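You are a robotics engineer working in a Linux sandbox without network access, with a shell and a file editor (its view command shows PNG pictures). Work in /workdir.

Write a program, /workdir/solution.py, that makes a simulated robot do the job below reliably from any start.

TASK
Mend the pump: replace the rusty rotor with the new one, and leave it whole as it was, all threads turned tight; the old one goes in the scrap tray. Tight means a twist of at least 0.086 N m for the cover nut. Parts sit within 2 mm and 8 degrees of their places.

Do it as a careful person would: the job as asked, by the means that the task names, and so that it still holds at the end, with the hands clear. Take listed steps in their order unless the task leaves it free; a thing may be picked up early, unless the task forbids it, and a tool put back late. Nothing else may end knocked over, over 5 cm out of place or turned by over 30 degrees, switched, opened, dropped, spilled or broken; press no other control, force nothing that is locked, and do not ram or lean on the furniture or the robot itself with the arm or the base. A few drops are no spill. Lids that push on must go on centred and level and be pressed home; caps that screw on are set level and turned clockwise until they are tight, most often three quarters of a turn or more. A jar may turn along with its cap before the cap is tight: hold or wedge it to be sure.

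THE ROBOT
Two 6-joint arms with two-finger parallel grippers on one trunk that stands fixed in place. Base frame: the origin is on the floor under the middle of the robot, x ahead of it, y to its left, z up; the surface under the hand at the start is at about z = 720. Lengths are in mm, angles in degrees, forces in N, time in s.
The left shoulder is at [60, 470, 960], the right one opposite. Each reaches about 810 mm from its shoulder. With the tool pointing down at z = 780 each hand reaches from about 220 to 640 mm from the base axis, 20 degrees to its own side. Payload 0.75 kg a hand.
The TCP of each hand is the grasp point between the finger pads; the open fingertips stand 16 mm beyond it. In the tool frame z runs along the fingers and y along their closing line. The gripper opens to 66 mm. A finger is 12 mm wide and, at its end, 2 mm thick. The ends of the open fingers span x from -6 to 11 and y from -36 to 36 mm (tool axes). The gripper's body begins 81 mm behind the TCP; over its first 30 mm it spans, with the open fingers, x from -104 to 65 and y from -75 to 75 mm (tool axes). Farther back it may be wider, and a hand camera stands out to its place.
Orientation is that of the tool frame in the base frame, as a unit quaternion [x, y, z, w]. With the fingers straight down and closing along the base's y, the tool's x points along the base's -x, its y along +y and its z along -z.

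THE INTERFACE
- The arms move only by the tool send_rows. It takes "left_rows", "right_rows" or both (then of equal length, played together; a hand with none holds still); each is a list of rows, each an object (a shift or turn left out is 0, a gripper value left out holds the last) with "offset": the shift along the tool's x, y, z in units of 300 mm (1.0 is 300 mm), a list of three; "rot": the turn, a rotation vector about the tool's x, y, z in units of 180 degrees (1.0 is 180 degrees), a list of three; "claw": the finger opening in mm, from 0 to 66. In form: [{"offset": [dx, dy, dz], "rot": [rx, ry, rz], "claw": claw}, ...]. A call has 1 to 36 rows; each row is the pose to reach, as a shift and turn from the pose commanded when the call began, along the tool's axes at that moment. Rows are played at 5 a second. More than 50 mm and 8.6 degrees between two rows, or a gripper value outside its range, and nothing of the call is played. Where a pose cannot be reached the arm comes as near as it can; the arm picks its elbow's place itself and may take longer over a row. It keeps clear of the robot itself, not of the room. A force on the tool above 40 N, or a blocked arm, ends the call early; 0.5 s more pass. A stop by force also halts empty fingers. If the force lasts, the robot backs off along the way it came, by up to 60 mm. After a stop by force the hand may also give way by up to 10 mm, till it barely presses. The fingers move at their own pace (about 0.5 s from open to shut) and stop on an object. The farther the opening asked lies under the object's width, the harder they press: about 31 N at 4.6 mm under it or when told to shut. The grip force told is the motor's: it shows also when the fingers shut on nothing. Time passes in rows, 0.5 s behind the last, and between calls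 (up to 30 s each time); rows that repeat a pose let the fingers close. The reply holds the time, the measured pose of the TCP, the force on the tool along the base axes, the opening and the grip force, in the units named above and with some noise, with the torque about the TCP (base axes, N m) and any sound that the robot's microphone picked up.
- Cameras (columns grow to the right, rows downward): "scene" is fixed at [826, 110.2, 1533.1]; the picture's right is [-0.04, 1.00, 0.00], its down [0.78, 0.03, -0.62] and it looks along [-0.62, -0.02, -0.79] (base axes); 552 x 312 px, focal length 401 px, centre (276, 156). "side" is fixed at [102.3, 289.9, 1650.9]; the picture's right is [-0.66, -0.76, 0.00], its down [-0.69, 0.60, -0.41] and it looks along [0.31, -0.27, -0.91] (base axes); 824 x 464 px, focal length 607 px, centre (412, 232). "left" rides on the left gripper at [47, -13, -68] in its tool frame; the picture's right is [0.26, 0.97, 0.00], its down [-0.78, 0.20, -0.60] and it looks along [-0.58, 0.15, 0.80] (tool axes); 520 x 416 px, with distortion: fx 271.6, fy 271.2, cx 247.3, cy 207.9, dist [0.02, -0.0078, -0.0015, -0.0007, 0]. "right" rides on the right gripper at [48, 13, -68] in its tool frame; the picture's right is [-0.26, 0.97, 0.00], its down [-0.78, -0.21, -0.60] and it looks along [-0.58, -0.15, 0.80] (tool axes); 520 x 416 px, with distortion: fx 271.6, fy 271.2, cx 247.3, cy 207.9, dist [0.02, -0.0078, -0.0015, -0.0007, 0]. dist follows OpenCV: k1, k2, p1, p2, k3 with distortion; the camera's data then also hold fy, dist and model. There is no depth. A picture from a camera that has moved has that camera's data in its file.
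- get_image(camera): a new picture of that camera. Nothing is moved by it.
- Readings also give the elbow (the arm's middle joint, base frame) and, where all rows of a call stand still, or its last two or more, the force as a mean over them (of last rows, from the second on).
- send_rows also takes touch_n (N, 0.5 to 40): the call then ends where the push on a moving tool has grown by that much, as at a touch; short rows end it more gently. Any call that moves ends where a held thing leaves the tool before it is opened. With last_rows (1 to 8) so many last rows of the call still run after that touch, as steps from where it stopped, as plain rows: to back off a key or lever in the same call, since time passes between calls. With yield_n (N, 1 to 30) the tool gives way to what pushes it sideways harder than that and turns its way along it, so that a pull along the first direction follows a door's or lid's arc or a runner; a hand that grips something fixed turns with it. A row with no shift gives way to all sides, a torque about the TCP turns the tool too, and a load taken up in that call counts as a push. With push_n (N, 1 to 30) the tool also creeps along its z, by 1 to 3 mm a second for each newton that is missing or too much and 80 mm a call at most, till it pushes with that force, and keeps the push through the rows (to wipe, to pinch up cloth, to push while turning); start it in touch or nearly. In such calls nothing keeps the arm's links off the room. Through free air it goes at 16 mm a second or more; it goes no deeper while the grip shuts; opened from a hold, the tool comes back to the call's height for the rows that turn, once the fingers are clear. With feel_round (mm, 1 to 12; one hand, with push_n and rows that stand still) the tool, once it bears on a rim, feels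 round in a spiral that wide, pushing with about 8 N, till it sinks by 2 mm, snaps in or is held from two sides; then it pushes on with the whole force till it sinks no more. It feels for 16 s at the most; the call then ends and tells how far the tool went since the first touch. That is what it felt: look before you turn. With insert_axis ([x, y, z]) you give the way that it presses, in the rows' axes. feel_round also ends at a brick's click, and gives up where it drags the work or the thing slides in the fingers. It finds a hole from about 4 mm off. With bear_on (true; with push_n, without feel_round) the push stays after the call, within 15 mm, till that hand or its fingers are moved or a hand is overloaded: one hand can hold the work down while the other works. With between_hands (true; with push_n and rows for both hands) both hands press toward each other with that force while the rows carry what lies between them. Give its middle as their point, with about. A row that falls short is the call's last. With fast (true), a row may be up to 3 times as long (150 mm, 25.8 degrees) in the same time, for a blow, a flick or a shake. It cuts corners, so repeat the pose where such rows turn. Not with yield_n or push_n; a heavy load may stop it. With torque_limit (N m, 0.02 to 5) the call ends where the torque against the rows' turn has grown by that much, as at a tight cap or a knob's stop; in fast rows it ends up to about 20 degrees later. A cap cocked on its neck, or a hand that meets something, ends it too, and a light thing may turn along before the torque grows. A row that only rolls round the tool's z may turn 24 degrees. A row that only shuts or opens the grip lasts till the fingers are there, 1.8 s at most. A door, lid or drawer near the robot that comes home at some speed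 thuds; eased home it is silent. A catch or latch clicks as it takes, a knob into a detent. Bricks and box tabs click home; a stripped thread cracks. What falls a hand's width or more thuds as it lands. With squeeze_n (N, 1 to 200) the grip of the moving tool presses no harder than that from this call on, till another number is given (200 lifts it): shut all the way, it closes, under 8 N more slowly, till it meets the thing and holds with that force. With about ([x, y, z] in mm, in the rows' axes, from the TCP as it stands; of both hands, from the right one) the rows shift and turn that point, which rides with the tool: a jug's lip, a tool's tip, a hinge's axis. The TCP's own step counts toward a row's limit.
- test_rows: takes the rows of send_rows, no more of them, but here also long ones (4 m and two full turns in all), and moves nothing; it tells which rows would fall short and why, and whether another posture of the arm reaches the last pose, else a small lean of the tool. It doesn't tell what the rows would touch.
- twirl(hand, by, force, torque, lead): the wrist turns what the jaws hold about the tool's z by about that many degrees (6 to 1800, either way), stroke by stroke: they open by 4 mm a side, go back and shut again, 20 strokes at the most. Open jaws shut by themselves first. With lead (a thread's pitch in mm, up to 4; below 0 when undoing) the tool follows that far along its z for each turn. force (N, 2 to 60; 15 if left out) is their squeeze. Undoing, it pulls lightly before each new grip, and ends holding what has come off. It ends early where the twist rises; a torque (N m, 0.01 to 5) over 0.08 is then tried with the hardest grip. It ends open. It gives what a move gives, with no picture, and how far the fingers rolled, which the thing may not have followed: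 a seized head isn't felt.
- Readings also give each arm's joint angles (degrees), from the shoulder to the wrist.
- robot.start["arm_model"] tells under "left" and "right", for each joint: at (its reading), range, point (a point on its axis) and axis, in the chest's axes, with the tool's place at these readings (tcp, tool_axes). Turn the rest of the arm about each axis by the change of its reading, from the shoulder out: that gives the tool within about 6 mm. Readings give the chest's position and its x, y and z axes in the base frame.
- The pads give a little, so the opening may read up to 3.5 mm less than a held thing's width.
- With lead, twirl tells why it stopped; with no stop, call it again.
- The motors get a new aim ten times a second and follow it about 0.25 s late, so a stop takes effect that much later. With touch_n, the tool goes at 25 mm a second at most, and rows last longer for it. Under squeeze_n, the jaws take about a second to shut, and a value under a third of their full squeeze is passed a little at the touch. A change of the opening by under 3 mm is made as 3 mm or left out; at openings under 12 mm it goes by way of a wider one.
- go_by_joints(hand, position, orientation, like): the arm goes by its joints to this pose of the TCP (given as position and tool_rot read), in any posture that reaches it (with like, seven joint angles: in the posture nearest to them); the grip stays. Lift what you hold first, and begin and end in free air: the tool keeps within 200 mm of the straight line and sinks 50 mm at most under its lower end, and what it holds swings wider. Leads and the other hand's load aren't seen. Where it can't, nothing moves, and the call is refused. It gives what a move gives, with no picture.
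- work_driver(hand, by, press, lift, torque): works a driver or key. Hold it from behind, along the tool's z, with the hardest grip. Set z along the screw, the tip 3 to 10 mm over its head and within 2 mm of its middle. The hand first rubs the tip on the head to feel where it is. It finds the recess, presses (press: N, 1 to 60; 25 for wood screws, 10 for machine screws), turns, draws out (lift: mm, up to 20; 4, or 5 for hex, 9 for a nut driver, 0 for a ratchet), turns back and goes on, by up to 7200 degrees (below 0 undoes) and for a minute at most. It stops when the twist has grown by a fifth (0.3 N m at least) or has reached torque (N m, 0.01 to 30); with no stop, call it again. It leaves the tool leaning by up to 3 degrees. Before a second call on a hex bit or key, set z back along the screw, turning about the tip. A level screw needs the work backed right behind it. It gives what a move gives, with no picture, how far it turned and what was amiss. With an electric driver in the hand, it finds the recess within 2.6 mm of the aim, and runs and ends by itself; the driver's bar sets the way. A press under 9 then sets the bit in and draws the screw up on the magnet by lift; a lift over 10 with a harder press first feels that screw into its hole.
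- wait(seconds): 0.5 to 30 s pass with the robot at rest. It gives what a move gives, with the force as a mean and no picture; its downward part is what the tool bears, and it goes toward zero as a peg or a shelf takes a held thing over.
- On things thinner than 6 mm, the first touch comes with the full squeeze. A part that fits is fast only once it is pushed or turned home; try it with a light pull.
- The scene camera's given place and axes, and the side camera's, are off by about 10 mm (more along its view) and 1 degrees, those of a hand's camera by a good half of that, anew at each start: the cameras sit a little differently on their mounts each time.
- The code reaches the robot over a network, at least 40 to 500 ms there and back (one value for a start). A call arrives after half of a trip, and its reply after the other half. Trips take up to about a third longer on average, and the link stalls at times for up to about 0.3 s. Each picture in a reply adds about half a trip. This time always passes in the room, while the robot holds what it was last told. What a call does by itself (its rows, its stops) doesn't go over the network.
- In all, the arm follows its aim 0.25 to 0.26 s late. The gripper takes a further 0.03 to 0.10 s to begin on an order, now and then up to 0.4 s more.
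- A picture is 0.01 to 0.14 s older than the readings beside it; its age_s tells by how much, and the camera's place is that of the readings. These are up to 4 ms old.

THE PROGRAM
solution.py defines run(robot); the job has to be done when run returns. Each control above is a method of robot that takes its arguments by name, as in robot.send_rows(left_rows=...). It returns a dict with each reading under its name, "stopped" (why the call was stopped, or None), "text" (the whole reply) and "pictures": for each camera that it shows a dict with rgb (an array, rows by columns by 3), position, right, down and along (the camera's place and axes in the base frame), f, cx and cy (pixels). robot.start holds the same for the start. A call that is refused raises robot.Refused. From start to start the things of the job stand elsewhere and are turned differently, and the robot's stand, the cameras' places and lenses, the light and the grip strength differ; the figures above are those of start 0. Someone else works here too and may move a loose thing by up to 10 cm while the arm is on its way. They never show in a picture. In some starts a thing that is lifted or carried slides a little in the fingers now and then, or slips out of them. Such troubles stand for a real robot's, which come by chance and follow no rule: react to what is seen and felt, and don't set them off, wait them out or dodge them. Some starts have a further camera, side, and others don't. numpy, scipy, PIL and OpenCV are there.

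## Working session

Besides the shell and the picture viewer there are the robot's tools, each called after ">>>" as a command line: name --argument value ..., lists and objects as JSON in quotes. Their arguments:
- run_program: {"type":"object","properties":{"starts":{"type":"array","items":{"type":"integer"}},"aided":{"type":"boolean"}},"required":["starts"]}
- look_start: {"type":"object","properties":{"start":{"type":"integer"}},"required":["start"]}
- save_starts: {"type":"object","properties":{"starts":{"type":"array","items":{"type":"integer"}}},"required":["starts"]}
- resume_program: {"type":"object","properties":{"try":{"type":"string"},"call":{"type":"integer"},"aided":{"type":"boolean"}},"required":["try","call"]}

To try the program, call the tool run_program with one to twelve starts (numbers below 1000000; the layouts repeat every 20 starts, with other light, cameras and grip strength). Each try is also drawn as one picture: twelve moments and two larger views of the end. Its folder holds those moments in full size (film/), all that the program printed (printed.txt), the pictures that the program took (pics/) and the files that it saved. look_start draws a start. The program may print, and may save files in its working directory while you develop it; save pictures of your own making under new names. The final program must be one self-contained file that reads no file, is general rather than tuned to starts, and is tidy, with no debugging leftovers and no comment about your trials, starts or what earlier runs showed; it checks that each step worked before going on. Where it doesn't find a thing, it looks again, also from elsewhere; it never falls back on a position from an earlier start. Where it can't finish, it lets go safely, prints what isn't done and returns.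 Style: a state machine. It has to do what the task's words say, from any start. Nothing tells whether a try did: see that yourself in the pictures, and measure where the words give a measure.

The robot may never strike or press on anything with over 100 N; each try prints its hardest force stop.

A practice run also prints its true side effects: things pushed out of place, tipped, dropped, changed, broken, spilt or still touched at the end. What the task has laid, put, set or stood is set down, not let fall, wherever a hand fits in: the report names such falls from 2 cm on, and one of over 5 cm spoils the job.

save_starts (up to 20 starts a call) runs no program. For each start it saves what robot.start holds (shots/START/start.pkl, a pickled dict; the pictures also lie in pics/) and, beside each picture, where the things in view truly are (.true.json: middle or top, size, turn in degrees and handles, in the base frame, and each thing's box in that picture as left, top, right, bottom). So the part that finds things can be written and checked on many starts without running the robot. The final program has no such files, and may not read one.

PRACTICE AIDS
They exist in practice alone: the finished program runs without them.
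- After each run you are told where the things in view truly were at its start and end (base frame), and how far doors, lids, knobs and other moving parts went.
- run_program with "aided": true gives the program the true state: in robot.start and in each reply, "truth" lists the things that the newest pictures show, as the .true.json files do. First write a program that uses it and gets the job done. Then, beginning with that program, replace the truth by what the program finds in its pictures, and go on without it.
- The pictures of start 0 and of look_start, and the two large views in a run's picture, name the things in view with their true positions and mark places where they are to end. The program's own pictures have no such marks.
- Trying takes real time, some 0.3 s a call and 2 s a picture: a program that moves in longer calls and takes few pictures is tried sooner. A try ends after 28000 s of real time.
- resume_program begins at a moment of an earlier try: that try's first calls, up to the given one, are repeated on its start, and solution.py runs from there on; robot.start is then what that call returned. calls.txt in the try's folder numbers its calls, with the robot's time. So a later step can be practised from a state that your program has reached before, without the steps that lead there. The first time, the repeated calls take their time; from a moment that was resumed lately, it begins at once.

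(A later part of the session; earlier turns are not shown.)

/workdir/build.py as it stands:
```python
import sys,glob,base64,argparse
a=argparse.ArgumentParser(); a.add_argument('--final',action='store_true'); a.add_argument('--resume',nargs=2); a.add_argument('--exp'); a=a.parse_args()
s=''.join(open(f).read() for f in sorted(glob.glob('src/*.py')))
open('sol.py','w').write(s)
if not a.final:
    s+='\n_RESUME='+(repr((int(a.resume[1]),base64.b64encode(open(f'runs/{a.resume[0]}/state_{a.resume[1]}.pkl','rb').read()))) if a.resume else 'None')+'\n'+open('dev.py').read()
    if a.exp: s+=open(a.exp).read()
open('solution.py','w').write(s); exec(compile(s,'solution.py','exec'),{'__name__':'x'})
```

```bash
cd /workdir && mkdir -p bak/v8 && cp src/*.py bak/v8/ && python build.py --final && cat src/a_geom.py && sed -n 1,210p src/b_vision.py
```

```text
"""Replace the rusty rotor of the oil pump with the new one.

Lengths are in mm and angles in degrees. Unless said otherwise, places are given in the bench
frame: its origin is on the table under the pump's shaft, y runs through the two studs, z is up.
A pose is a 4 x 4 matrix.
"""
import copy
import functools
from collections import Counter
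from contextlib import suppress

import cv2
import numpy as np
from scipy.spatial.transform import Rotation

# ---------------------------------------------------------------- geometry

UP = np.array([0.0, 0.0, 1.0])
DOWN = np.diag([-1.0, 1.0, -1.0])


class Trouble(Exception):
    """A step didn't work."""


def unit(v):
    return v / np.maximum(np.linalg.norm(v, axis=-1, keepdims=True), 1e-9)


def norm(v):
    return float(np.linalg.norm(v))


def turn(vector):
    """The rotation matrix of a rotation vector."""
    return cv2.Rodrigues(np.radians(np.array(vector, float)))[0]


def turn_vector(matrix):
    return Rotation.from_matrix(matrix).as_rotvec(degrees=True)


def turn_y(angle):
    return turn([0, angle, 0])


def turn_z(angle):
    return turn([0, 0, angle])


def wrap(angle, period=360.0):
    return (angle + period / 2) % period - period / 2


def pose(place=(0, 0, 0), rotation=np.eye(3)):
    result = np.eye(4)
    result[:3, :3], result[:3, 3] = rotation, place
    return result


def inverse(a):
    return pose(-a[:3, :3].T @ a[:3, 3], a[:3, :3].T)


def apply(a, points):
    return np.asarray(points, float) @ a[:3, :3].T + a[:3, 3]


def apply_each(poses, points):
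    return points @ poses[:, :3, :3].transpose(0, 2, 1) + poses[:, None, :3, 3]


def nudged(a, change):
    """The pose shifted by change[:3] and turned about its own origin by change[3:]."""
    return pose(a[:3, 3] + change[:3], turn(change[3:6]) @ a[:3, :3])


def difference(a, b):
    """The change that nudges b into a."""
    return np.r_[a[:3, 3] - b[:3, 3], turn_vector(a[:3, :3] @ b[:3, :3].T)]


def raised(a, height):
    return pose([0, 0, height]) @ a


def turned(a, angle):
    """The pose turned about its own z."""
    return a @ pose(rotation=turn_z(angle))


def heading(v):
    return float(np.degrees(np.arctan2(v[1], v[0])))


def yaw_of(a):
    return heading(a[:3, 0])


def tilt_of(a):
    return float(np.degrees(np.arccos(np.clip(a[2, 2], -1, 1))))


def circle(radius, centre=(0, 0), corners=32):
    angles = np.arange(corners) * 2 * np.pi / corners
    return np.c_[np.cos(angles), np.sin(angles)] * radius + centre


def rectangle(half_x, half_y, centre=(0, 0)):
    return np.array([(-1, -1), (1, -1), (1, 1), (-1, 1)]) * [float(half_x), half_y] + centre


def hull(points):
    return points[cv2.convexHull(points.astype(np.float32), returnPoints=False)[:, 0]]


def grid(xs, ys, zs):
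    return np.stack(np.meshgrid(xs, ys, zs, indexing="ij"), -1).reshape(-1, 3).astype(float)


# ---------------------------------------------------------------- pictures and edge fitting

class View:
    """An undistorted picture with its camera's pose and the colour maps that edges are sought in."""

    def __init__(self, picture):
        self.optics = np.array([[picture["f"], 0, picture["cx"]],
                                [0, picture.get("fy", picture["f"]), picture["cy"]], [0, 0, 1.0]])
        u, _, v = np.linalg.svd(np.array([picture["right"], picture["down"], picture["along"]]).T)
        self.camera = pose(picture["position"], u @ v)
        self.size = np.array(picture["rgb"].shape[1::-1])
        self.joints, self.shows_pump = None, False
        sources = cv2.initUndistortRectifyMap(self.optics, np.array(picture.get("dist", np.zeros(5)), float),
                                              None, self.optics, self.size.tolist(), cv2.CV_32FC1)
        image = cv2.GaussianBlur(picture["rgb"].astype(np.float32), (0, 0), 0.7)
        image = cv2.remap(image, *sources, cv2.INTER_LANCZOS4, borderMode=cv2.BORDER_REPLICATE)
        high, low = image.max(2), image.min(2)
        grey = (high - low < 0.2 * high) & (low > 80) & (high < 245)
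        if grey.sum() > 500:
            image *= 170 / np.median(image[grey], 0)
        red, green, blue = cv2.split(image)
        light = (red + green + blue) / 3
        self.maps = {"light": light, "dark": -light, "any": light, "value": image.max(2),
                     "blue": np.maximum(blue - red, 0), "red": np.maximum(red - green, 0),
                     "brass": np.maximum(green - blue, 0), "free": np.ones_like(light),
                     "rust": np.maximum(np.minimum(red - green, 4 * (green - blue)), 0)}

    def project(self, points, camera=None):
        camera = self.camera if camera is None else camera
        rays = (points - camera[:3, 3]) @ (camera[:3, :3] @ self.optics.T)
        return rays[..., :2] / np.maximum(rays[..., 2:], 1)

    def sample(self, image, pixels):
        """Values of a map, given by name or as an array, at pixels; 0 outside the picture."""
        image = self.maps[image] if isinstance(image, str) else image
        flat = np.clip(pixels, -9, 9000).reshape(-1, 2)
        block = np.zeros((len(flat) // 256 + 1, 256, 2), np.float32)
        block.reshape(-1, 2)[:len(flat)] = flat
        values = cv2.remap(image, block, None, cv2.INTER_LINEAR).reshape(-1, *image.shape[2:])
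        return values[:len(flat)].reshape(pixels.shape[:-1] + image.shape[2:])

    def shows(self, pixels):
        within = np.all((pixels > 3) & (pixels < self.size - 4), axis=-1)
        return within & (self.sample("free", pixels) > 0.99)

    def share(self, colour, least, full):
        """A map from 0 to 1 of how clearly each pixel has a colour."""
        ratio = self.maps[colour] / (self.maps["light"] + 10)
        return np.clip((ratio - least) / (full - least), 0, 1)

    def plainness(self):
        """A map that is 1 where the picture is an even grey, like the table."""
        smooth = cv2.medianBlur(np.clip(self.maps["light"], 0, 255).astype(np.uint8), 7).astype(np.float32)
        slope = cv2.morphologyEx(smooth, cv2.MORPH_GRADIENT, np.ones((5, 5)))
        tint = cv2.blur(self.maps["value"] - self.maps["light"], (3, 3))
        return ((np.maximum(slope, tint) < 0.11 * (smooth + 20)) & (smooth > 75)).astype(np.float32)

    def grain(self, colour, blur):
        """A map of the way that edges run near each pixel, as cosine and sine of twice its angle, and of "free"."""
        if (colour, blur) not in self.maps:
            x, y = (cv2.Sobel(self.maps[colour], cv2.CV_32F, k, 1 - k) / 8 for k in (1, 0))
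            field = (x + 1j * y) ** 2 / (x * x + y * y + 16) * self.maps["free"]
            layers = np.dstack([field.real, field.imag, self.maps["free"]]).astype(np.float32)
            self.maps[colour, blur] = cv2.GaussianBlur(layers, (0, 0), blur)
        return self.maps[colour, blur]

    def beside(self, shapes, margin, camera=None):
        """A map that is 0 on and near convex shapes, each given by its corners, and 1 elsewhere."""
        mask = np.ones_like(self.maps["free"])
        for corners in shapes:
            outline = cv2.convexHull(np.clip(self.project(corners, camera), -9000, 9000).astype(np.int32))
            cv2.fillConvexPoly(mask, outline, 0)
            cv2.polylines(mask, [outline], True, 0, 2 * margin + 1)
        return mask

    def without(self, shapes):
        """A copy in which convex shapes, each given by its corners, count as hidden."""
        view = copy.copy(self)
        view.maps = {name: image for name, image in self.maps.items() if isinstance(name, str)}
        view.maps["free"] = self.maps["free"] * self.beside(shapes, 2)
        return view

    def find_edges(self, camera, colour, points, outward, along, reach):
        """Seek the edge across the outline at each point: whether found, where, and its normal."""
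        pixels = self.project(points, camera)
        tangent = unit(self.project(points + 0.1 * along, camera) - pixels)
        normal = np.c_[tangent[:, 1], -tangent[:, 0]]
        away = self.project(points + 0.1 * outward, camera) - pixels
        normal *= np.where((away * normal).sum(1) < 0, -1, 1)[:, None]
        steps = np.arange(-reach - 1, reach + 1.01, 0.5)
        line = pixels[:, None] + steps[None, :, None] * normal[:, None]
        profile = sum(self.sample(colour, line + k * tangent[:, None]) for k in (-1, 0, 1)) / 3
        drop = (profile[:, :-4] - profile[:, 4:]) * self.shows(line[:, 2:-2])
        drop, steps = np.abs(drop) if colour == "any" else drop, steps[2:-2]
        best = np.argmax(drop * np.exp(-0.5 * (steps / reach) ** 2), 1)
        inner = np.clip(best, 1, len(steps) - 2)
        before, peak, after = (drop[np.arange(len(points)), inner + k] for k in (-1, 0, 1))
        fraction = 0.5 * (before - after) / np.minimum(before - 2 * peak + after, -1e-6)
        offset = steps[inner] + 0.5 * np.clip(fraction, -1, 1)
        found = (best == inner) & (peak > (6 if colour == "any" else 9)) & (before > 0) & (after > 0)
        return found, pixels + offset[:, None] * normal, normal


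class Solid:
    """A prism, or a tapered one, between two counter-clockwise polygons.

    colour names the map in which its edges show; without one it only hides other solids.
    edges tells which of them are used: its "outline", the "rim" of its top, or "all" sharp ones.
    """

    def __init__(self, polygon, low, high, colour=None, edges="outline", step=2.0, upper=None):
        self.colour, self.edges, self.flat = colour, edges, high - low < 0.1
        count = len(polygon)
        foot = np.c_[polygon, np.full(count, float(low))]
        top = np.c_[polygon if upper is None else upper, np.full(count, float(high))]
        self.corners = np.r_[foot, top]
        self.normals = np.r_[unit(np.cross(np.roll(foot, -1, 0) - foot, top - foot)), [-UP, UP]]
        self.offsets = (self.normals * np.r_[foot, foot[:1], top[:1]]).sum(1)
        points, along, faces = [], [], []
        for ring, cap in ((foot, count), (top, count + 1)):
            sides = np.roll(ring, -1, 0) - ring
            run = np.r_[0, np.cumsum(np.linalg.norm(sides, axis=1))]
            marks = np.arange(step / 2, run[-1], step)
            side = np.searchsorted(run, marks) - 1
            points.append(ring[side] + unit(sides[side]) * (marks - run[side])[:, None])
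            along.append(unit(sides[side]))
            faces.append(np.c_[side, np.full(len(side), cap)])
        for share in np.arange(step / 2, high - low, step) / (high - low):
            points.append(foot + share * (top - foot))
            along.append(unit(top - foot))
            faces.append(np.c_[np.arange(count), np.roll(np.arange(count), 1)])
        self.points, self.along, self.faces = map(np.concatenate, (points, along, faces))

    def at(self, place, plain=False):
        """A copy that stands at a pose; a plain one only hides others."""
        moved = copy.copy(self)
        moved.colour = None if plain else self.colour
        moved.corners, moved.points = apply(place, self.corners), apply(place, self.points)
        moved.normals, moved.along = self.normals @ place[:3, :3].T, self.along @ place[:3, :3].T
        moved.offsets = self.offsets + moved.normals @ place[:3, 3]
        return moved

    def outline(self, eye):
        front = (self.normals @ eye > self.offsets)[self.faces]
        normals = self.normals[self.faces]
        if self.edges == "rim":
            chosen = (self.faces[:, 1] == len(self.normals) - 1) & front[:, 1]
            return self.points[chosen], normals[chosen, 0], self.along[chosen]
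        chosen = front[:, 0] != front[:, 1]
        if self.edges == "all":
            chosen |= front.all(1) & ((normals[:, 0] * normals[:, 1]).sum(1) < 0.6)
        return self.points[chosen], unit(normals[chosen].sum(1)), self.along[chosen]

    def contains(self, point):
        return bool(np.all(self.normals @ point < self.offsets))

    def hides(self, points, eye, margin=1.0):
        gap = points @ self.normals.T - self.offsets
        gap[:, :-2] -= np.minimum(margin, gap.max(1) - 0.2)[:, None]
        rate = (eye - points) @ self.normals.T
        crossing = -gap / np.where(np.abs(rate) < 1e-9, 1e-9, rate)
        enter = np.where(rate < 0, crossing, 0).max(1)
        return enter < np.where(rate >= 0, crossing, 1).min(1) - 1e-6


def visible_edges(view, solids, camera, framed=True):
    """Yield colour, points, outward and along directions of each outline that the view shows."""
    eye = camera[:3, 3]
    for solid in solids:
        if solid.colour:
            points, outward, along = solid.outline(eye)
            seen = view.shows(view.project(points, camera)) if framed else np.ones(len(points), bool)
            for other in solids:
                if other is not solid and not other.flat:
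                    seen &= ~other.hides(points, eye)
            if seen.any():
                yield solid.colour, points[seen], outward[seen], along[seen]


class Fit:
    """Fits parameters so that the outlines of solids lie on the edges in pictures.

    Each shot is a view, solids, and a function that gives the camera's pose in the solids' frame
    from the parameters. The result is values with their covariance; hits counts the outline points
    that lie on an edge, and score is their share of the visible ones.
    """

    def __init__(self, shots, prior, covariance, reaches, guess=None):
        self.values = np.array(prior if guess is None else guess, float)
        self.covariance, self.hits, self.score = covariance, 0, 0.0
        belief = np.linalg.inv(covariance)
        for reach in reaches:
            self.matches, self.visible = self._match(shots, reach)
            if not self.matches:
                return
            scale = max(reach / 5, 0.4)
            for _ in range(3):
                errors = self._errors(self.values)
                slopes = np.array([(self._errors(self.values + step) - errors) * 1e3
                                   for step in np.eye(len(prior)) * 1e-3]).T
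                weighted = slopes.T / (9 * (scale ** 2 + errors ** 2))
                self.covariance = np.linalg.inv(weighted @ slopes + belief)
                self.values -= self.covariance @ (weighted @ errors + belief @ (self.values - prior))
        self.hits = int((np.abs(self._errors(self.values)) < 1.0).sum())
        self.score = self.hits / max(self.visible, 60)

    def _match(self, shots, reach):
        matches, expected = [], 0
        for view, solids, camera_of in shots:
            camera, pieces = camera_of(self.values), []
```

```bash
cd /workdir && sed -n 210,430p src/b_vision.py
```

```text
            camera, pieces = camera_of(self.values), []
            for colour, points, outward, along in visible_edges(view, solids, camera):
                found, pixels, normal = view.find_edges(camera, colour, points, outward, along, reach)
                expected += len(points)
                if found.any():
                    pieces.append((points[found], pixels[found], normal[found]))
            if pieces:
                matches.append((view, camera_of, *map(np.concatenate, zip(*pieces))))
        return matches, expected

    def _errors(self, values):
        return np.concatenate([((view.project(points, camera_of(values)) - pixels) * normal).sum(1)
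                               for view, camera_of, points, pixels, normal in self.matches])


def spread(*deviations):
    return np.diag(np.square(np.hstack(deviations).astype(float)))


def fit_pose(views, solids, place, doubt, reaches=(6, 4, 2, 2), axes=np.eye(3)):
    """Refine a thing's pose; doubt is how far it may be shifted and turned, along the given axes."""
    def moved(change):
        return nudged(place, np.r_[axes @ change[:3], axes @ change[3:]])

    shots = [(view, solids, lambda change, view=view: inverse(moved(change)) @ view.camera) for view in views]
    fit = Fit(shots, np.zeros(6), spread(doubt), reaches)
    fit.pose = moved(fit.values)
    return fit


def likeness(views, solids, place, shifts, turns=np.eye(3), blur=1.2):
    """How well the views' edges run along a thing's outline, when it is shifted and turned a little from a pose."""
    agreeing, shown = np.zeros(len(shifts)), 1
    for view in views:
        camera = inverse(place) @ view.camera
        outlines = list(visible_edges(view, solids, camera, framed=False))
        total = sum(len(points) for _, points, _, _ in outlines)
        stride = total // 50 + 1
        for colour, points, _, along in outlines:
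            points, along = (v[::stride] @ (turns @ place[:3, :3]).swapaxes(-1, -2) for v in (points, along))
            points = points + place[:3, 3]
            way = (unit(view.project(points + along) - view.project(points)) @ [1j, -1]) ** 2
            grain = view.sample(view.grain(colour, blur), view.project(shifts[:, None] + points))
            agreeing = agreeing + (grain[..., 0] * way.real + grain[..., 1] * way.imag).sum(1) * stride / total
            shown = shown + grain[..., 2].sum(1) * stride / total
    return agreeing / shown


def best_views(views, places):
    """The four views that show some places most fully and closely."""
    shares = [(view.shows(view.project(places)).mean(), view) for view in views]
    shares.sort(key=lambda pair: -pair[0] / norm(pair[1].camera[:3, 3] - places.mean(0)))
    return [view for share, view in shares[:4] if share > 0.3]


def likeliest(scored, count):
    return [place for _, place in sorted(scored, key=lambda pair: -pair[0])[:count]]


def shaken_home(views, solids, places, freedom, count):
    """The likeliest of some rough poses, each improved by ever smaller random shifts and turns."""
    chance, corners = np.random.default_rng(0), np.vstack([solid.corners for solid in solids])
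    found = []
    for place in places:
        showing = best_views(views, apply(place, corners))
        for blur in (2.5, 2.5, 1.8, 1.8, 1.2, 1.2) if all(freedom) else (1.2, 1.2):
            changes = chance.normal(size=(400, 6)) * np.linspace(0, blur - 0.3, 400)[:, None] * freedom
            turns = Rotation.from_rotvec(changes[:, 3:], degrees=True).as_matrix()
            changes[:, :3] += (np.eye(3) - turns) @ place[:3, :3] @ corners.mean(0)
            scores = likeness(showing, solids, place, changes[:, :3], turns, blur)
            place = nudged(place, changes[scores.argmax()])
        found.append((scores.max(), place))
    return likeliest(found, count)


def likely_poses(views, solids, rests, places, count, blur=1.2):
    """The poses in which a thing looks likeliest, of the given rests shifted to the given places."""
    tiles = np.unique(places[:, :2] // 60, axis=0, return_inverse=True)[1].ravel()
    found = []
    for tile in np.unique(tiles):
        near = places[tiles == tile]
        middle = near.mean(0)
        showing = best_views(views, near)
        for rest in rests if showing else ():
            scores = likeness(showing, solids, pose(middle) @ rest, near - middle, blur=blur)
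            found.append((scores.max(), pose(near[scores.argmax()]) @ rest))
    return likeliest(found, count)


# ---------------------------------------------------------------- shapes of the things

STUD_Y = 48.1
STUD_TOP = 74.0
BODY_TOP = 54.0
COVER_TOP = 62.0
ROTOR_FOOT = 30.0
ECCENTRICITY = 3.2
TRAY_FLOOR = 4.0
FINGER_END = 15.6


def rotor_outline():
    """The four lobes: a trochoid, shrunk by the radius of the ring's teeth and some play."""
    angles = np.arange(64) * np.pi / 32
    tooth, normal = (26.2 * np.exp(1j * angles) + k * ECCENTRICITY * np.exp(5j * angles) for k in (1, 5))
    points = tooth - 11.5 * normal / np.abs(normal)
    return np.c_[points.real, points.imag]


def ring_outline():
    """The hollow of the ring: a circle with five round teeth, one of them on +y."""
    angles = np.radians(wrap(np.arange(180) * 2.0 - 90, 72))
    tooth = 26.2 * np.cos(angles) - np.sqrt(np.maximum(10.7 ** 2 - (26.2 * np.sin(angles)) ** 2, 0))
    return circle(1, corners=180) * np.where(np.abs(angles) < 0.42, np.minimum(tooth, 22), 22)[:, None]


def rounded(half_x, half_y, radius=11):
    arcs = circle(radius, corners=16)
    return np.array([corner + arcs[(4 * k + 8 + step) % 16] for k, corner in
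                     enumerate(rectangle(half_x - radius, half_y - radius)) for step in range(5)])


def contour(outline, height, step=1.5):
    return Solid(outline, height, height + 0.05, "any", "rim", step)


STUDS = [(0, -STUD_Y), (0, STUD_Y)]
LOZENGE = hull(np.vstack([circle(36.9, corners=72)] + [circle(10.9, stud) for stud in STUDS]))
LOBES = rotor_outline()
HOUSING = [Solid(rectangle(41.75, 71.7), 0, 9.4, "blue", step=3), Solid(rectangle(36, 24, (26, 0)), 10, 36),
           Solid(LOZENGE, 30, BODY_TOP - 4.5), contour(LOZENGE, BODY_TOP, 2),
           *(Solid(circle(4, stud), BODY_TOP, STUD_TOP) for stud in STUDS)]
RING = [contour(ring_outline(), 0)]
STUD_HOLES = [circle(4.5, stud) for stud in STUDS]
COVER = [Solid(LOZENGE, 0, 8, "any", "rim"), Solid(circle(13.8), 8, 24), contour(circle(7.8), 24),
         *(contour(hole, 8) for hole in STUD_HOLES),
         *(contour(outline, 0, 2).at(pose(rotation=DOWN)) for outline in (LOZENGE, circle(7.8), *STUD_HOLES))]
NUT = [Solid(circle(8.5), 0, 1.5, "brass", step=1), Solid(circle(7.5, corners=6), 2.2, 10.4, "brass", step=1),
       Solid(circle(7.5, corners=6), 2.2, 10.4, "any", "all", 1), contour(circle(4.2), 11, 1)]
TRAY = [Solid(rounded(67, 57.5), 1.5, 28.5, "red", step=4, upper=rounded(70.3, 60.1))]
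TRAY_BULK = [Solid(rectangle(70, 60), 0, TRAY_FLOOR),
             *(Solid(rectangle(3, 60, (x, 0)), 0, 30) for x in (-67, 67)),
             *(Solid(rectangle(70, 3, (0, y)), 0, 30) for y in (-57, 57))]
KITCHEN_ROLL = [Solid(circle(56, corners=48), 0, 230, "any", step=6)]


def rotor(colour, edges):
    cores = [hull(LOBES[np.abs(LOBES[:, k]) < 4.5]) for k in (0, 1)] + [circle(15, corners=4)]
    return [Solid(circle(6.5), 0, 10, colour), Solid(LOBES, 10, 24, colour, edges, 1.5),
            Solid(circle(6.5), 24, 61.6, colour, edges, 1.5), *(Solid(core, 10, 24) for core in cores)]


def fingers(opening, length=22.0, colour=None):
    """The tapered ends of the two fingers, in the tool frame."""
    def section(side, back):
        x0, x1 = -2.1 - 0.348 * back, 7.81 + 0.198 * back
        y0, y1 = opening / 2 - 0.05 + 0.092 * back, opening / 2 + 1.67 + 0.432 * back
        return rectangle((x1 - x0) / 2, (y1 - y0) / 2, ((x0 + x1) / 2, side * (y0 + y1) / 2))

    solids = [Solid(section(side, length), FINGER_END - length, FINGER_END, colour, step=0.8,
                    upper=section(side, 0)) for side in (-1, 1)]
    for solid in solids:
        real = solid.points[:, 2] > FINGER_END - length + 0.1
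        solid.points, solid.along, solid.faces = solid.points[real], solid.along[real], solid.faces[real]
    return solids


def finger_bulk(opening):
    """The corners of four convex pieces that hold all of the fingers, in the tool frame."""
    sections = ((45, (-18, 16.7), (4, 21)), (55, (-30, 21.5), (8, 38)), (72, (-36, 21), (6, 60)))
    root = np.array([(x, opening / 2 + y, FINGER_END - back) for back, xs, ys in sections for x in xs for y in ys])
    return [finger.corners for finger in fingers(opening, 55)] + [root, root * [1, -1, 1]]


def pump_likeness(view, places):
    """How much of the pump's blue plate the view shows at each pose."""
    floor = grid(np.arange(-57, 58, 7.6), np.arange(-87, 88, 7.9), [9])
    blue = view.share("blue", 0.15, 0.45)
    eye = apply(inverse(places[len(places) // 2]), view.camera[:3, 3])
    plate = (np.abs(floor[:, 0]) < 42) & (np.abs(floor[:, 1]) < 72) & ~HOUSING[2].hides(floor, eye)
    return view.sample(blue, view.project(apply_each(places, floor))) @ np.where(plate, 1.0, -1.0) / max(plate.sum(), 1)


def shifted_poses(places, rotation=np.eye(3)):
    result = np.tile(pose(rotation=rotation), (len(places), 1, 1))
    result[:, :3, 3] = places
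    return result


def find_pump(views, table_height):
    """The pump's rough pose in the frame of the views' cameras: a rusty spot over a blue plate."""
    places = grid(np.arange(180, 680, 3), np.arange(-450, 450, 3), [table_height])
    rust = 0
    for view in views:
        brown = view.share("red", 0.25, 0.5) * view.share("brass", 0.05, 0.15)
        spot = cv2.GaussianBlur(brown, (0, 0), 2) - cv2.GaussianBlur(brown, (0, 0), 8)
        rust = np.maximum(rust, view.sample(spot, view.project(places + 87 * UP)))
    best, best_score = None, 0.15
    for _ in range(8):
        centre = places[rust.argmax()]
        rust[np.linalg.norm(places - centre, axis=1) < 25] = 0
        near = centre + grid(np.arange(-40, 41, 5), np.arange(-40, 41, 5), [0])
        for yaw in range(-90, 90, 5):
            scores = np.array([pump_likeness(view, shifted_poses(near, turn_z(yaw))) for view in views])
            weights = np.maximum(scores.max(1), 0) ** 2
            if weights.sum() > best_score:
                place = np.average(near[scores.argmax(1)], 0, weights)
                best, best_score = pose(place, turn_z(yaw)), weights.sum()
    if best is None:
        raise Trouble("the pump isn't to be seen")
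    return best
```

>>> run_program --starts '[200,201,202,203,204,205,206,207,208,209,210,211]'

```text
start 200: the program ran to its end; ended at 1124 s after 670 calls; force stops 0; side effects: none; picture: runs/038_start200/film.png
truly, at the start (base frame, mm): rotor middle [467.0, -18.0, 751.0], turned -99.0 degrees; pump cover middle [370.0, 70.0, 786.0], turned -90.0 degrees; cover nut middle [370.0, 118.0, 788.0], turned -90.0 degrees; cover nut middle [370.0, 22.0, 788.0], turned -90.0 degrees; rusty rotor middle [370.0, 70.0, 781.0], turned -90.0 degrees; scrap top [410.0, 240.0, 724.0], turned -90.0 degrees; scrap tray middle [410.0, 240.0, 735.0], turned -90.0 degrees; kitchen roll middle [620.0, 270.0, 835.0], turned 90.0 degrees; rotor rest middle [440.0, -100.0, 731.0], turned -90.0 degrees; leaflet middle [634.0, -12.0, 853.0], turned -90.0 degrees
truly, at the end (base frame, mm): rotor middle [370.0, 70.0, 781.0], turned -89.0 degrees; pump cover middle [370.0, 70.0, 786.0], turned -90.0 degrees; cover nut middle [370.0, 118.0, 788.0], turned 149.0 degrees; cover nut middle [370.0, 22.0, 788.0], turned 148.0 degrees; rusty rotor middle [412.0, 244.0, 755.0], turned -136.0 degrees; scrap top [410.0, 240.0, 724.0], turned -90.0 degrees; folded blue shorts middle [329.0, -412.0, 744.0], turned -89.0 degrees; folded blue shorts middle [333.0, -408.0, 728.0], turned -91.0 degrees; scrap tray middle [410.0, 240.0, 735.0], turned -90.0 degrees; kitchen roll middle [620.0, 270.0, 835.0], turned 90.0 degrees; rotor rest middle [440.0, -100.0, 731.0], turned -90.0 degrees
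A nut is turned to 0.21 N m.
A nut is turned to 0.18 N m.
The pump is mended.

start 201: the program ran to its end; ended at 1274 s after 689 calls; force stops 0; side effects: none; picture: runs/038_start201/film.png
truly, at the start (base frame, mm): rotor middle [383.0, -211.0, 751.0], turned 112.0 degrees; pump cover middle [320.0, 20.0, 786.0], turned -90.0 degrees; cover nut middle [320.0, 68.0, 788.0], turned -90.0 degrees; cover nut middle [320.0, -28.0, 788.0], turned -90.0 degrees; rusty rotor middle [320.0, 20.0, 781.0], turned -90.0 degrees; scrap top [360.0, 190.0, 724.0], turned -90.0 degrees; rotor rest middle [426.0, -181.0, 731.0], turned -129.0 degrees; leaflet middle [584.0, -62.0, 853.0], turned -90.0 degrees; scrap tray middle [360.0, 190.0, 735.0], turned -90.0 degrees; kitchen roll middle [570.0, 220.0, 835.0], turned 90.0 degrees; folded blue shorts middle [279.0, -462.0, 744.0], turned -89.0 degrees; folded blue shorts middle [283.0, -458.0, 728.0], turned -91.0 degrees
truly, at the end (base frame, mm): rotor middle [320.0, 20.0, 781.0], turned 90.0 degrees; pump cover middle [320.0, 20.0, 786.0], turned -90.0 degrees; cover nut middle [320.0, 68.0, 788.0], turned -151.0 degrees; cover nut middle [320.0, -28.0, 788.0], turned 148.0 degrees; rusty rotor middle [363.0, 195.0, 755.0], turned -135.0 degrees; scrap top [360.0, 190.0, 724.0], turned -90.0 degrees; folded blue shorts middle [279.0, -462.0, 744.0], turned -89.0 degrees; folded blue shorts middle [283.0, -458.0, 728.0], turned -91.0 degrees; scrap tray middle [360.0, 190.0, 735.0], turned -90.0 degrees; kitchen roll middle [570.0, 220.0, 835.0], turned 90.0 degrees; rotor rest middle [426.0, -181.0, 731.0], turned -129.0 degrees; wooden stool middle [698.0, -508.0, 930.0], turned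 90.0 degrees
A nut is turned to 0.23 N m.
A nut is turned to 0.19 N m.
The pump is mended.

start 202: the program ran to its end; ended at 1162 s after 682 calls; force stops 0; side effects: none; picture: runs/038_start202/film.png
truly, at the start (base frame, mm): rotor middle [328.0, -213.0, 751.0], turned 35.0 degrees; pump cover middle [370.0, 20.0, 786.0], turned -90.0 degrees; cover nut middle [370.0, 68.0, 788.0], turned -90.0 degrees; cover nut middle [370.0, -28.0, 788.0], turned -90.0 degrees; rusty rotor middle [370.0, 20.0, 781.0], turned -90.0 degrees; scrap top [410.0, 190.0, 724.0], turned -90.0 degrees; rotor rest middle [318.0, -172.0, 731.0], turned -115.0 degrees; scrap tray middle [410.0, 190.0, 735.0], turned -90.0 degrees; kitchen roll middle [620.0, 220.0, 835.0], turned 90.0 degrees; leaflet middle [634.0, -62.0, 853.0], turned -90.0 degrees; folded blue shorts middle [329.0, -462.0, 744.0], turned -89.0 degrees; folded blue shorts middle [333.0, -458.0, 728.0], turned -91.0 degrees
truly, at the end (base frame, mm): rotor middle [370.0, 20.0, 781.0], turned 179.0 degrees; pump cover middle [370.0, 20.0, 786.0], turned -90.0 degrees; cover nut middle [370.0, 68.0, 788.0], turned 148.0 degrees; cover nut middle [370.0, -28.0, 788.0], turned 150.0 degrees; rusty rotor middle [413.0, 193.0, 755.0], turned -136.0 degrees; scrap top [410.0, 190.0, 724.0], turned -90.0 degrees; folded blue shorts middle [329.0, -462.0, 744.0], turned -89.0 degrees; folded blue shorts middle [333.0, -458.0, 728.0], turned -91.0 degrees; rotor rest middle [318.0, -172.0, 731.0], turned -115.0 degrees; scrap tray middle [410.0, 190.0, 735.0], turned -90.0 degrees; kitchen roll middle [620.0, 220.0, 835.0], turned 90.0 degrees
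A nut is turned to 0.20 N m.
A nut is turned to 0.17 N m.
The pump is mended.

start 203: the program ran to its end; ended at 1560 s after 715 calls; force stops 0; side effects: none; picture: runs/038_start203/film.png
truly, at the start (base frame, mm): rotor middle [425.0, -210.0, 751.0], turned 125.0 degrees; pump cover middle [420.0, 20.0, 786.0], turned -90.0 degrees; cover nut middle [420.0, 68.0, 788.0], turned -90.0 degrees; cover nut middle [420.0, -28.0, 788.0], turned -90.0 degrees; rusty rotor middle [420.0, 20.0, 781.0], turned -90.0 degrees; scrap top [460.0, 190.0, 724.0], turned -90.0 degrees; scrap tray middle [460.0, 190.0, 735.0], turned -90.0 degrees; rotor rest middle [490.0, -150.0, 731.0], turned -90.0 degrees; kitchen roll middle [670.0, 220.0, 835.0], turned 90.0 degrees
truly, at the end (base frame, mm): rotor middle [420.0, 20.0, 781.0], turned -180.0 degrees; pump cover middle [420.0, 20.0, 786.0], turned -90.0 degrees; cover nut middle [420.0, 68.0, 788.0], turned 151.0 degrees; cover nut middle [420.0, -28.0, 788.0], turned -31.0 degrees; rusty rotor middle [462.0, 194.0, 755.0], turned 46.0 degrees; scrap top [460.0, 190.0, 724.0], turned -90.0 degrees; folded blue shorts middle [379.0, -462.0, 744.0], turned -89.0 degrees; folded blue shorts middle [384.0, -458.0, 728.0], turned -91.0 degrees; scrap tray middle [460.0, 190.0, 735.0], turned -90.0 degrees; rotor rest middle [490.0, -150.0, 731.0], turned -90.0 degrees; kitchen roll middle [670.0, 220.0, 835.0], turned 90.0 degrees
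A nut is turned to 0.18 N m.
A nut is turned to 0.20 N m.
The pump is mended.

start 204: the program ran to its end; ended at 1196 s after 713 calls; force stops 0; side effects: none; picture: runs/038_start204/film.png
truly, at the start (base frame, mm): rotor middle [414.0, -134.0, 751.0], turned 167.0 degrees; pump cover middle [320.0, 20.0, 786.0], turned -90.0 degrees; cover nut middle [320.0, 68.0, 788.0], turned -90.0 degrees; cover nut middle [320.0, -28.0, 788.0], turned -90.0 degrees; rusty rotor middle [320.0, 20.0, 781.0], turned -90.0 degrees; scrap top [320.0, 168.0, 724.0], turned 177.0 degrees; scrap tray middle [320.0, 168.0, 735.0], turned 177.0 degrees; kitchen roll middle [570.0, 220.0, 835.0], turned 90.0 degrees; rotor rest middle [393.0, -193.0, 731.0], turned -74.0 degrees; leaflet middle [584.0, -62.0, 853.0], turned -90.0 degrees
truly, at the end (base frame, mm): rotor middle [320.0, 20.0, 781.0], turned 180.0 degrees; pump cover middle [320.0, 20.0, 786.0], turned -90.0 degrees; cover nut middle [320.0, 68.0, 788.0], turned 150.0 degrees; cover nut middle [320.0, -28.0, 788.0], turned 30.0 degrees; rusty rotor middle [316.0, 167.0, 755.0], turned -135.0 degrees; scrap top [320.0, 168.0, 724.0], turned 177.0 degrees; folded blue shorts middle [279.0, -462.0, 744.0], turned -89.0 degrees; folded blue shorts middle [283.0, -458.0, 728.0], turned -91.0 degrees; scrap tray middle [320.0, 168.0, 735.0], turned 177.0 degrees; rotor rest middle [393.0, -193.0, 731.0], turned -74.0 degrees; kitchen roll middle [570.0, 220.0, 835.0], turned 90.0 degrees
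A nut is turned to 0.20 N m.
Setback in put_nut_on: the nut is no longer where it was
A nut is turned to 0.21 N m.
The pump is mended.

start 205: the program ran to its end; ended at 1364 s after 767 calls; force stops 0; side effects: none; picture: runs/038_start205/film.png
truly, at the start (base frame, mm): rotor middle [448.0, -197.0, 751.0], turned 102.0 degrees; pump cover middle [320.0, 20.0, 786.0], turned -90.0 degrees; cover nut middle [320.0, 68.0, 788.0], turned -90.0 degrees; cover nut middle [320.0, -28.0, 788.0], turned -90.0 degrees; rusty rotor middle [320.0, 20.0, 781.0], turned -90.0 degrees; scrap top [360.0, 190.0, 724.0], turned -90.0 degrees; kitchen roll middle [570.0, 220.0, 835.0], turned 90.0 degrees; scrap tray middle [360.0, 190.0, 735.0], turned -90.0 degrees; rotor rest middle [390.0, -150.0, 731.0], turned -90.0 degrees; leaflet middle [584.0, -62.0, 853.0], turned -90.0 degrees; folded blue shorts middle [279.0, -462.0, 744.0], turned -89.0 degrees; folded blue shorts middle [283.0, -458.0, 728.0], turned -91.0 degrees; oil can middle [770.0, 220.0, 813.0], turned 160.0 degrees
truly, at the end (base frame, mm): rotor middle [320.0, 20.0, 781.0], turned 91.0 degrees; pump cover middle [320.0, 20.0, 786.0], turned -90.0 degrees; cover nut middle [320.0, 68.0, 788.0], turned -149.0 degrees; cover nut middle [320.0, -28.0, 788.0], turned 89.0 degrees; rusty rotor middle [363.0, 193.0, 755.0], turned -136.0 degrees; scrap top [360.0, 190.0, 724.0], turned -90.0 degrees; folded blue shorts middle [279.0, -462.0, 744.0], turned -89.0 degrees; folded blue shorts middle [283.0, -458.0, 728.0], turned -91.0 degrees; scrap tray middle [360.0, 190.0, 735.0], turned -90.0 degrees; kitchen roll middle [570.0, 220.0, 835.0], turned 90.0 degrees;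 rotor rest middle [390.0, -150.0, 731.0], turned -90.0 degrees; wooden stool middle [698.0, -508.0, 930.0], turned 90.0 degrees
Setback in fit_new_rotor: the new rotor slipped out of the fingers
A nut is turned to 0.18 N m.
A nut is turned to 0.19 N m.
The pump is mended.

start 206: the program ran to its end; ended at 1253 s after 704 calls; force stops 0; side effects: none; picture: runs/038_start206/film.png
truly, at the start (base frame, mm): rotor middle [361.0, -128.0, 751.0], turned -91.0 degrees; pump cover middle [420.0, 20.0, 786.0], turned -90.0 degrees; cover nut middle [420.0, 68.0, 788.0], turned -90.0 degrees; cover nut middle [420.0, -28.0, 788.0], turned -90.0 degrees; rusty rotor middle [420.0, 20.0, 781.0], turned -90.0 degrees; scrap top [460.0, 190.0, 724.0], turned -90.0 degrees; rotor rest middle [405.0, -152.0, 731.0], turned -78.0 degrees; leaflet middle [684.0, -62.0, 853.0], turned -90.0 degrees; scrap tray middle [460.0, 190.0, 735.0], turned -90.0 degrees; folded blue shorts middle [379.0, -462.0, 744.0], turned -89.0 degrees; folded blue shorts middle [383.0, -458.0, 728.0], turned -91.0 degrees; kitchen roll middle [670.0, 220.0, 835.0], turned 90.0 degrees
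truly, at the end (base frame, mm): rotor middle [420.0, 20.0, 781.0], turned -90.0 degrees; pump cover middle [420.0, 20.0, 786.0], turned -90.0 degrees; cover nut middle [420.0, 68.0, 788.0], turned 150.0 degrees; cover nut middle [420.0, -28.0, 788.0], turned 149.0 degrees; rusty rotor middle [464.0, 193.0, 755.0], turned -135.0 degrees; scrap top [460.0, 190.0, 724.0], turned -90.0 degrees; folded blue shorts middle [379.0, -462.0, 744.0], turned -89.0 degrees; folded blue shorts middle [383.0, -458.0, 728.0], turned -91.0 degrees; scrap tray middle [460.0, 190.0, 735.0], turned -90.0 degrees; rotor rest middle [405.0, -152.0, 731.0], turned -78.0 degrees; kitchen roll middle [670.0, 220.0, 835.0], turned 90.0 degrees
A nut is turned to 0.20 N m.
A nut is turned to 0.19 N m.
The pump is mended.

start 207: the program ran to its end; ended at 1286 s after 680 calls; force stops 0; side effects: none; picture: runs/038_start207/film.png
truly, at the start (base frame, mm): rotor middle [453.0, 103.0, 751.0], turned -145.0 degrees; pump cover middle [370.0, 120.0, 786.0], turned -90.0 degrees; cover nut middle [370.0, 168.0, 788.0], turned -90.0 degrees; cover nut middle [370.0, 72.0, 788.0], turned -90.0 degrees; rusty rotor middle [370.0, 120.0, 781.0], turned -90.0 degrees; scrap top [410.0, 290.0, 724.0], turned -90.0 degrees; scrap tray middle [410.0, 290.0, 735.0], turned -90.0 degrees; kitchen roll middle [620.0, 320.0, 835.0], turned 90.0 degrees; rotor rest middle [467.0, 61.0, 731.0], turned -91.0 degrees; leaflet middle [647.0, 37.0, 853.0], turned -91.0 degrees; folded blue shorts middle [329.0, -362.0, 744.0], turned -89.0 degrees
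truly, at the end (base frame, mm): rotor middle [370.0, 120.0, 781.0], turned 2.0 degrees; pump cover middle [370.0, 120.0, 786.0], turned -90.0 degrees; cover nut middle [370.0, 168.0, 788.0], turned 149.0 degrees; cover nut middle [370.0, 72.0, 788.0], turned 150.0 degrees; rusty rotor middle [413.0, 294.0, 755.0], turned -134.0 degrees; scrap top [410.0, 290.0, 724.0], turned -90.0 degrees; folded blue shorts middle [329.0, -362.0, 744.0], turned -89.0 degrees; folded blue shorts middle [333.0, -358.0, 728.0], turned -91.0 degrees; scrap tray middle [410.0, 290.0, 735.0], turned -90.0 degrees; kitchen roll middle [620.0, 320.0, 835.0], turned 90.0 degrees
A nut is turned to 0.23 N m.
A nut is turned to 0.17 N m.
The pump is mended.

start 208: the program ran to its end; ended at 1121 s after 655 calls; force stops 0; side effects: none; picture: runs/038_start208/film.png
truly, at the start (base frame, mm): rotor middle [454.0, 4.0, 751.0], turned -5.0 degrees; pump cover middle [370.0, 120.0, 786.0], turned -90.0 degrees; cover nut middle [370.0, 168.0, 788.0], turned -90.0 degrees; cover nut middle [370.0, 72.0, 788.0], turned -90.0 degrees; rusty rotor middle [370.0, 120.0, 781.0], turned -90.0 degrees; scrap top [410.0, 290.0, 724.0], turned -90.0 degrees; rotor rest middle [440.0, -50.0, 731.0], turned -90.0 degrees; scrap tray middle [410.0, 290.0, 735.0], turned -90.0 degrees; leaflet middle [634.0, 38.0, 853.0], turned -90.0 degrees; kitchen roll middle [620.0, 320.0, 835.0], turned 90.0 degrees; folded blue shorts middle [329.0, -362.0, 744.0], turned -89.0 degrees; folded blue shorts middle [333.0, -358.0, 728.0], turned -91.0 degrees
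truly, at the end (base frame, mm): rotor middle [370.0, 120.0, 781.0], turned 2.0 degrees; pump cover middle [370.0, 120.0, 786.0], turned -90.0 degrees; cover nut middle [370.0, 168.0, 788.0], turned 150.0 degrees; cover nut middle [370.0, 72.0, 788.0], turned 150.0 degrees; rusty rotor middle [413.0, 293.0, 755.0], turned -136.0 degrees; scrap top [410.0, 290.0, 724.0], turned -90.0 degrees; folded blue shorts middle [329.0, -362.0, 744.0], turned -89.0 degrees; folded blue shorts middle [333.0, -358.0, 728.0], turned -91.0 degrees; scrap tray middle [410.0, 290.0, 735.0], turned -90.0 degrees; kitchen roll middle [620.0, 320.0, 835.0], turned 90.0 degrees
A nut is turned to 0.17 N m.
A nut is turned to 0.19 N m.
The pump is mended.

start 209: the program ran to its end; ended at 1237 s after 675 calls; force stops 0; side effects: none; picture: runs/038_start209/film.png
truly, at the start (base frame, mm): rotor middle [448.0, -33.0, 751.0], turned 47.0 degrees; pump cover middle [320.0, 20.0, 786.0], turned -90.0 degrees; cover nut middle [320.0, 68.0, 788.0], turned -90.0 degrees; cover nut middle [320.0, -28.0, 788.0], turned -90.0 degrees; rusty rotor middle [320.0, 20.0, 781.0], turned -90.0 degrees; scrap top [360.0, 190.0, 724.0], turned -90.0 degrees; rotor rest middle [390.0, -150.0, 731.0], turned -90.0 degrees; leaflet middle [584.0, -62.0, 853.0], turned -90.0 degrees; kitchen roll middle [570.0, 220.0, 835.0], turned 90.0 degrees; scrap tray middle [360.0, 190.0, 735.0], turned -90.0 degrees; folded blue shorts middle [279.0, -462.0, 744.0], turned -89.0 degrees; folded blue shorts middle [284.0, -458.0, 728.0], turned -91.0 degrees
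truly, at the end (base frame, mm): rotor middle [320.0, 20.0, 781.0], turned -179.0 degrees; pump cover middle [321.0, 20.0, 786.0], turned -90.0 degrees; cover nut middle [320.0, 68.0, 788.0], turned -148.0 degrees; cover nut middle [320.0, -28.0, 788.0], turned 150.0 degrees; rusty rotor middle [362.0, 194.0, 755.0], turned -136.0 degrees; scrap top [360.0, 190.0, 724.0], turned -90.0 degrees; folded blue shorts middle [279.0, -462.0, 744.0], turned -89.0 degrees; folded blue shorts middle [284.0, -458.0, 728.0], turned -91.0 degrees; scrap tray middle [360.0, 190.0, 735.0], turned -90.0 degrees; kitchen roll middle [570.0, 220.0, 835.0], turned 90.0 degrees; rotor rest middle [390.0, -150.0, 731.0], turned -90.0 degrees
A nut is turned to 0.17 N m.
A nut is turned to 0.17 N m.
The pump is mended.

start 210: the program ran to its end; ended at 1228 s after 674 calls; force stops 0; side effects: none; picture: runs/038_start210/film.png
truly, at the start (base frame, mm): rotor middle [425.0, -41.0, 751.0], turned 122.0 degrees; pump cover middle [320.0, 70.0, 786.0], turned -90.0 degrees; cover nut middle [320.0, 118.0, 788.0], turned -90.0 degrees; cover nut middle [320.0, 22.0, 788.0], turned -90.0 degrees; rusty rotor middle [320.0, 70.0, 781.0], turned -90.0 degrees; scrap top [360.0, 240.0, 724.0], turned -90.0 degrees; kitchen roll middle [570.0, 270.0, 835.0], turned 90.0 degrees; rotor rest middle [390.0, -100.0, 731.0], turned -90.0 degrees; leaflet middle [584.0, -12.0, 853.0], turned -90.0 degrees; scrap tray middle [360.0, 240.0, 735.0], turned -90.0 degrees; folded blue shorts middle [279.0, -412.0, 744.0], turned -89.0 degrees; oil can middle [770.0, 270.0, 813.0], turned 160.0 degrees; folded blue shorts middle [283.0, -408.0, 728.0], turned -91.0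 degrees
truly, at the end (base frame, mm): rotor middle [320.0, 70.0, 781.0], turned 180.0 degrees; pump cover middle [320.0, 70.0, 786.0], turned -90.0 degrees; cover nut middle [320.0, 118.0, 788.0], turned -150.0 degrees; cover nut middle [320.0, 22.0, 788.0], turned 147.0 degrees; rusty rotor middle [364.0, 244.0, 755.0], turned -136.0 degrees; scrap top [360.0, 240.0, 724.0], turned -90.0 degrees; folded blue shorts middle [279.0, -412.0, 744.0], turned -89.0 degrees; folded blue shorts middle [283.0, -408.0, 728.0], turned -91.0 degrees; scrap tray middle [360.0, 240.0, 735.0], turned -90.0 degrees; kitchen roll middle [570.0, 270.0, 835.0], turned 90.0 degrees; rotor rest middle [390.0, -100.0, 731.0], turned -90.0 degrees
A nut is turned to 0.19 N m.
A nut is turned to 0.21 N m.
The pump is mended.

start 211: the program ran to its end; ended at 1410 s after 767 calls; force stops 0; side effects: none; picture: runs/038_start211/film.png
truly, at the start (base frame, mm): rotor middle [422.0, -232.0, 751.0], turned 103.0 degrees; pump cover middle [370.0, -30.0, 786.0], turned -90.0 degrees; cover nut middle [370.0, 18.0, 788.0], turned -90.0 degrees; cover nut middle [370.0, -78.0, 788.0], turned -90.0 degrees; rusty rotor middle [370.0, -30.0, 781.0], turned -90.0 degrees; scrap top [410.0, 140.0, 724.0], turned -90.0 degrees; scrap tray middle [410.0, 140.0, 735.0], turned -90.0 degrees; kitchen roll middle [620.0, 170.0, 835.0], turned 90.0 degrees; rotor rest middle [378.0, -234.0, 731.0], turned -86.0 degrees; leaflet middle [634.0, -112.0, 853.0], turned -90.0 degrees
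truly, at the end (base frame, mm): rotor middle [370.0, -30.0, 781.0], turned 90.0 degrees; pump cover middle [370.0, -30.0, 786.0], turned -90.0 degrees; cover nut middle [370.0, 18.0, 788.0], turned 150.0 degrees; cover nut middle [370.0, -78.0, 788.0], turned 148.0 degrees; rusty rotor middle [411.0, 144.0, 755.0], turned -44.0 degrees; scrap top [410.0, 140.0, 724.0], turned -90.0 degrees; folded blue shorts middle [329.0, -512.0, 744.0], turned -89.0 degrees; folded blue shorts middle [333.0, -508.0, 728.0], turned -91.0 degrees; rotor rest middle [378.0, -234.0, 731.0], turned -86.0 degrees; scrap tray middle [410.0, 140.0, 735.0], turned -90.0 degrees; kitchen roll middle [620.0, 170.0, 835.0], turned 90.0 degrees
Setback in take_cover_off: the right hand was stopped
Setback in put_cover_on: the cover is no longer where it was
A nut is turned to 0.20 N m.
A nut is turned to 0.22 N m.
The pump is mended.
```

```bash
cd /workdir && cp solution.py bak/final_v8.py; ls runs/038_start211; head -5 runs/038_start211/calls.txt | cut -c1-300; grep -n -i -E "stop|reach" runs/038_start211/calls.txt | cut -c1-300 | head -20
```

```text
calls.txt
film
film.png
pics
printed.txt
solution.py
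1 9.3 s go_by_joints
2 12.9 s send_rows
3 13.8 s go_by_joints
4 16.8 s send_rows
5 18.3 s send_rows
```

View /workdir/runs/038_start211/film.png

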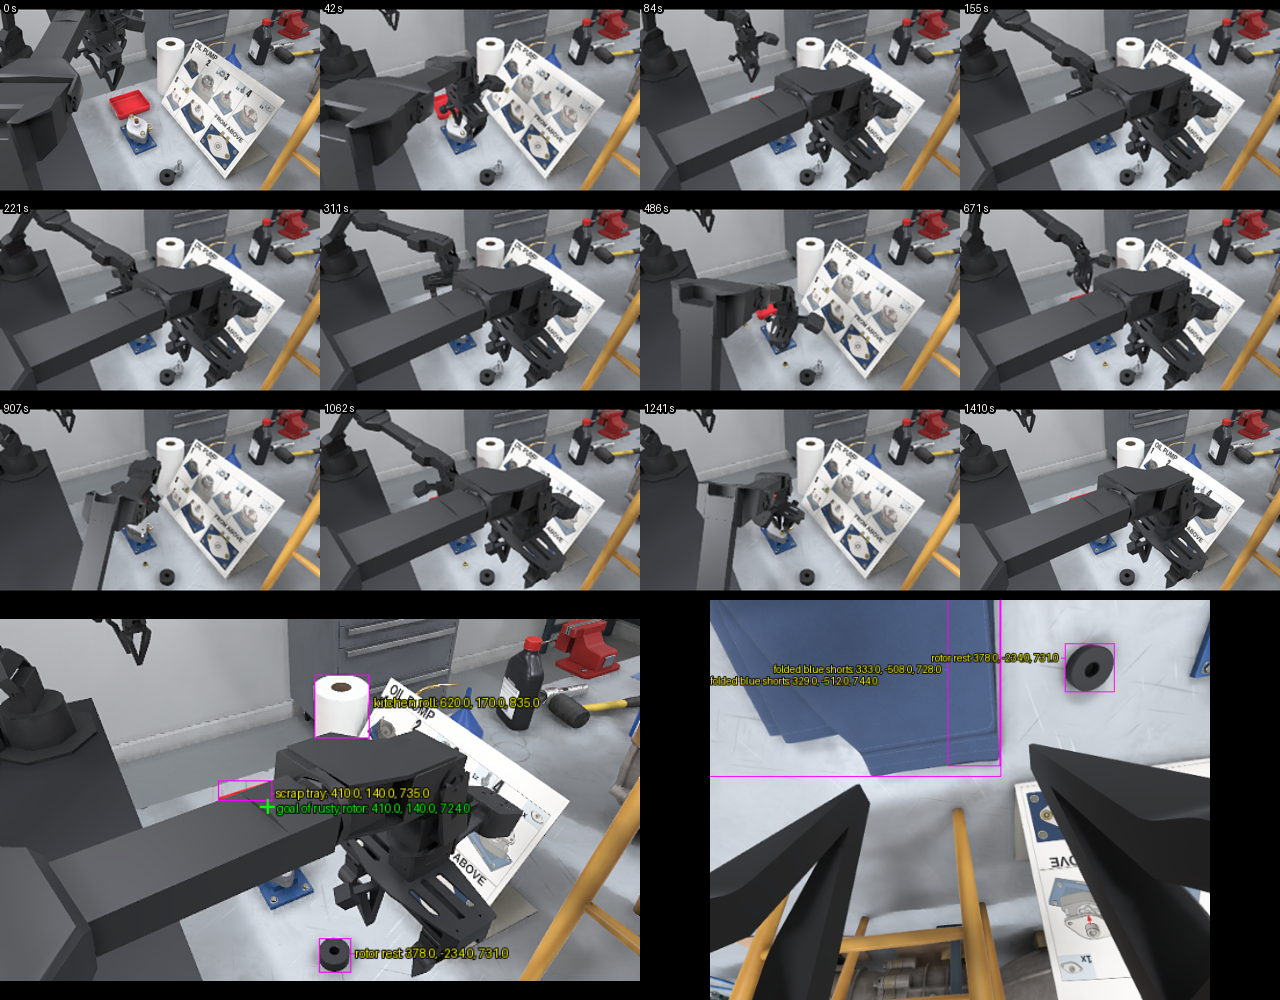

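```bash
cd /workdir && cat exp8.py && sed 's/put_cover_on/scrap_old_rotor/' exp8.py > exp9.py && python build.py --exp exp9.py; ls runs/038_start211/pics | tail -5; ls runs/038_start211/pics | wc -l
```

```text
def experiment(job, robot):
    while job.state and job.state != "put_cover_on": job.step()
818_right.png
820_right.json
820_right.png
822_right.json
822_right.png
352
```

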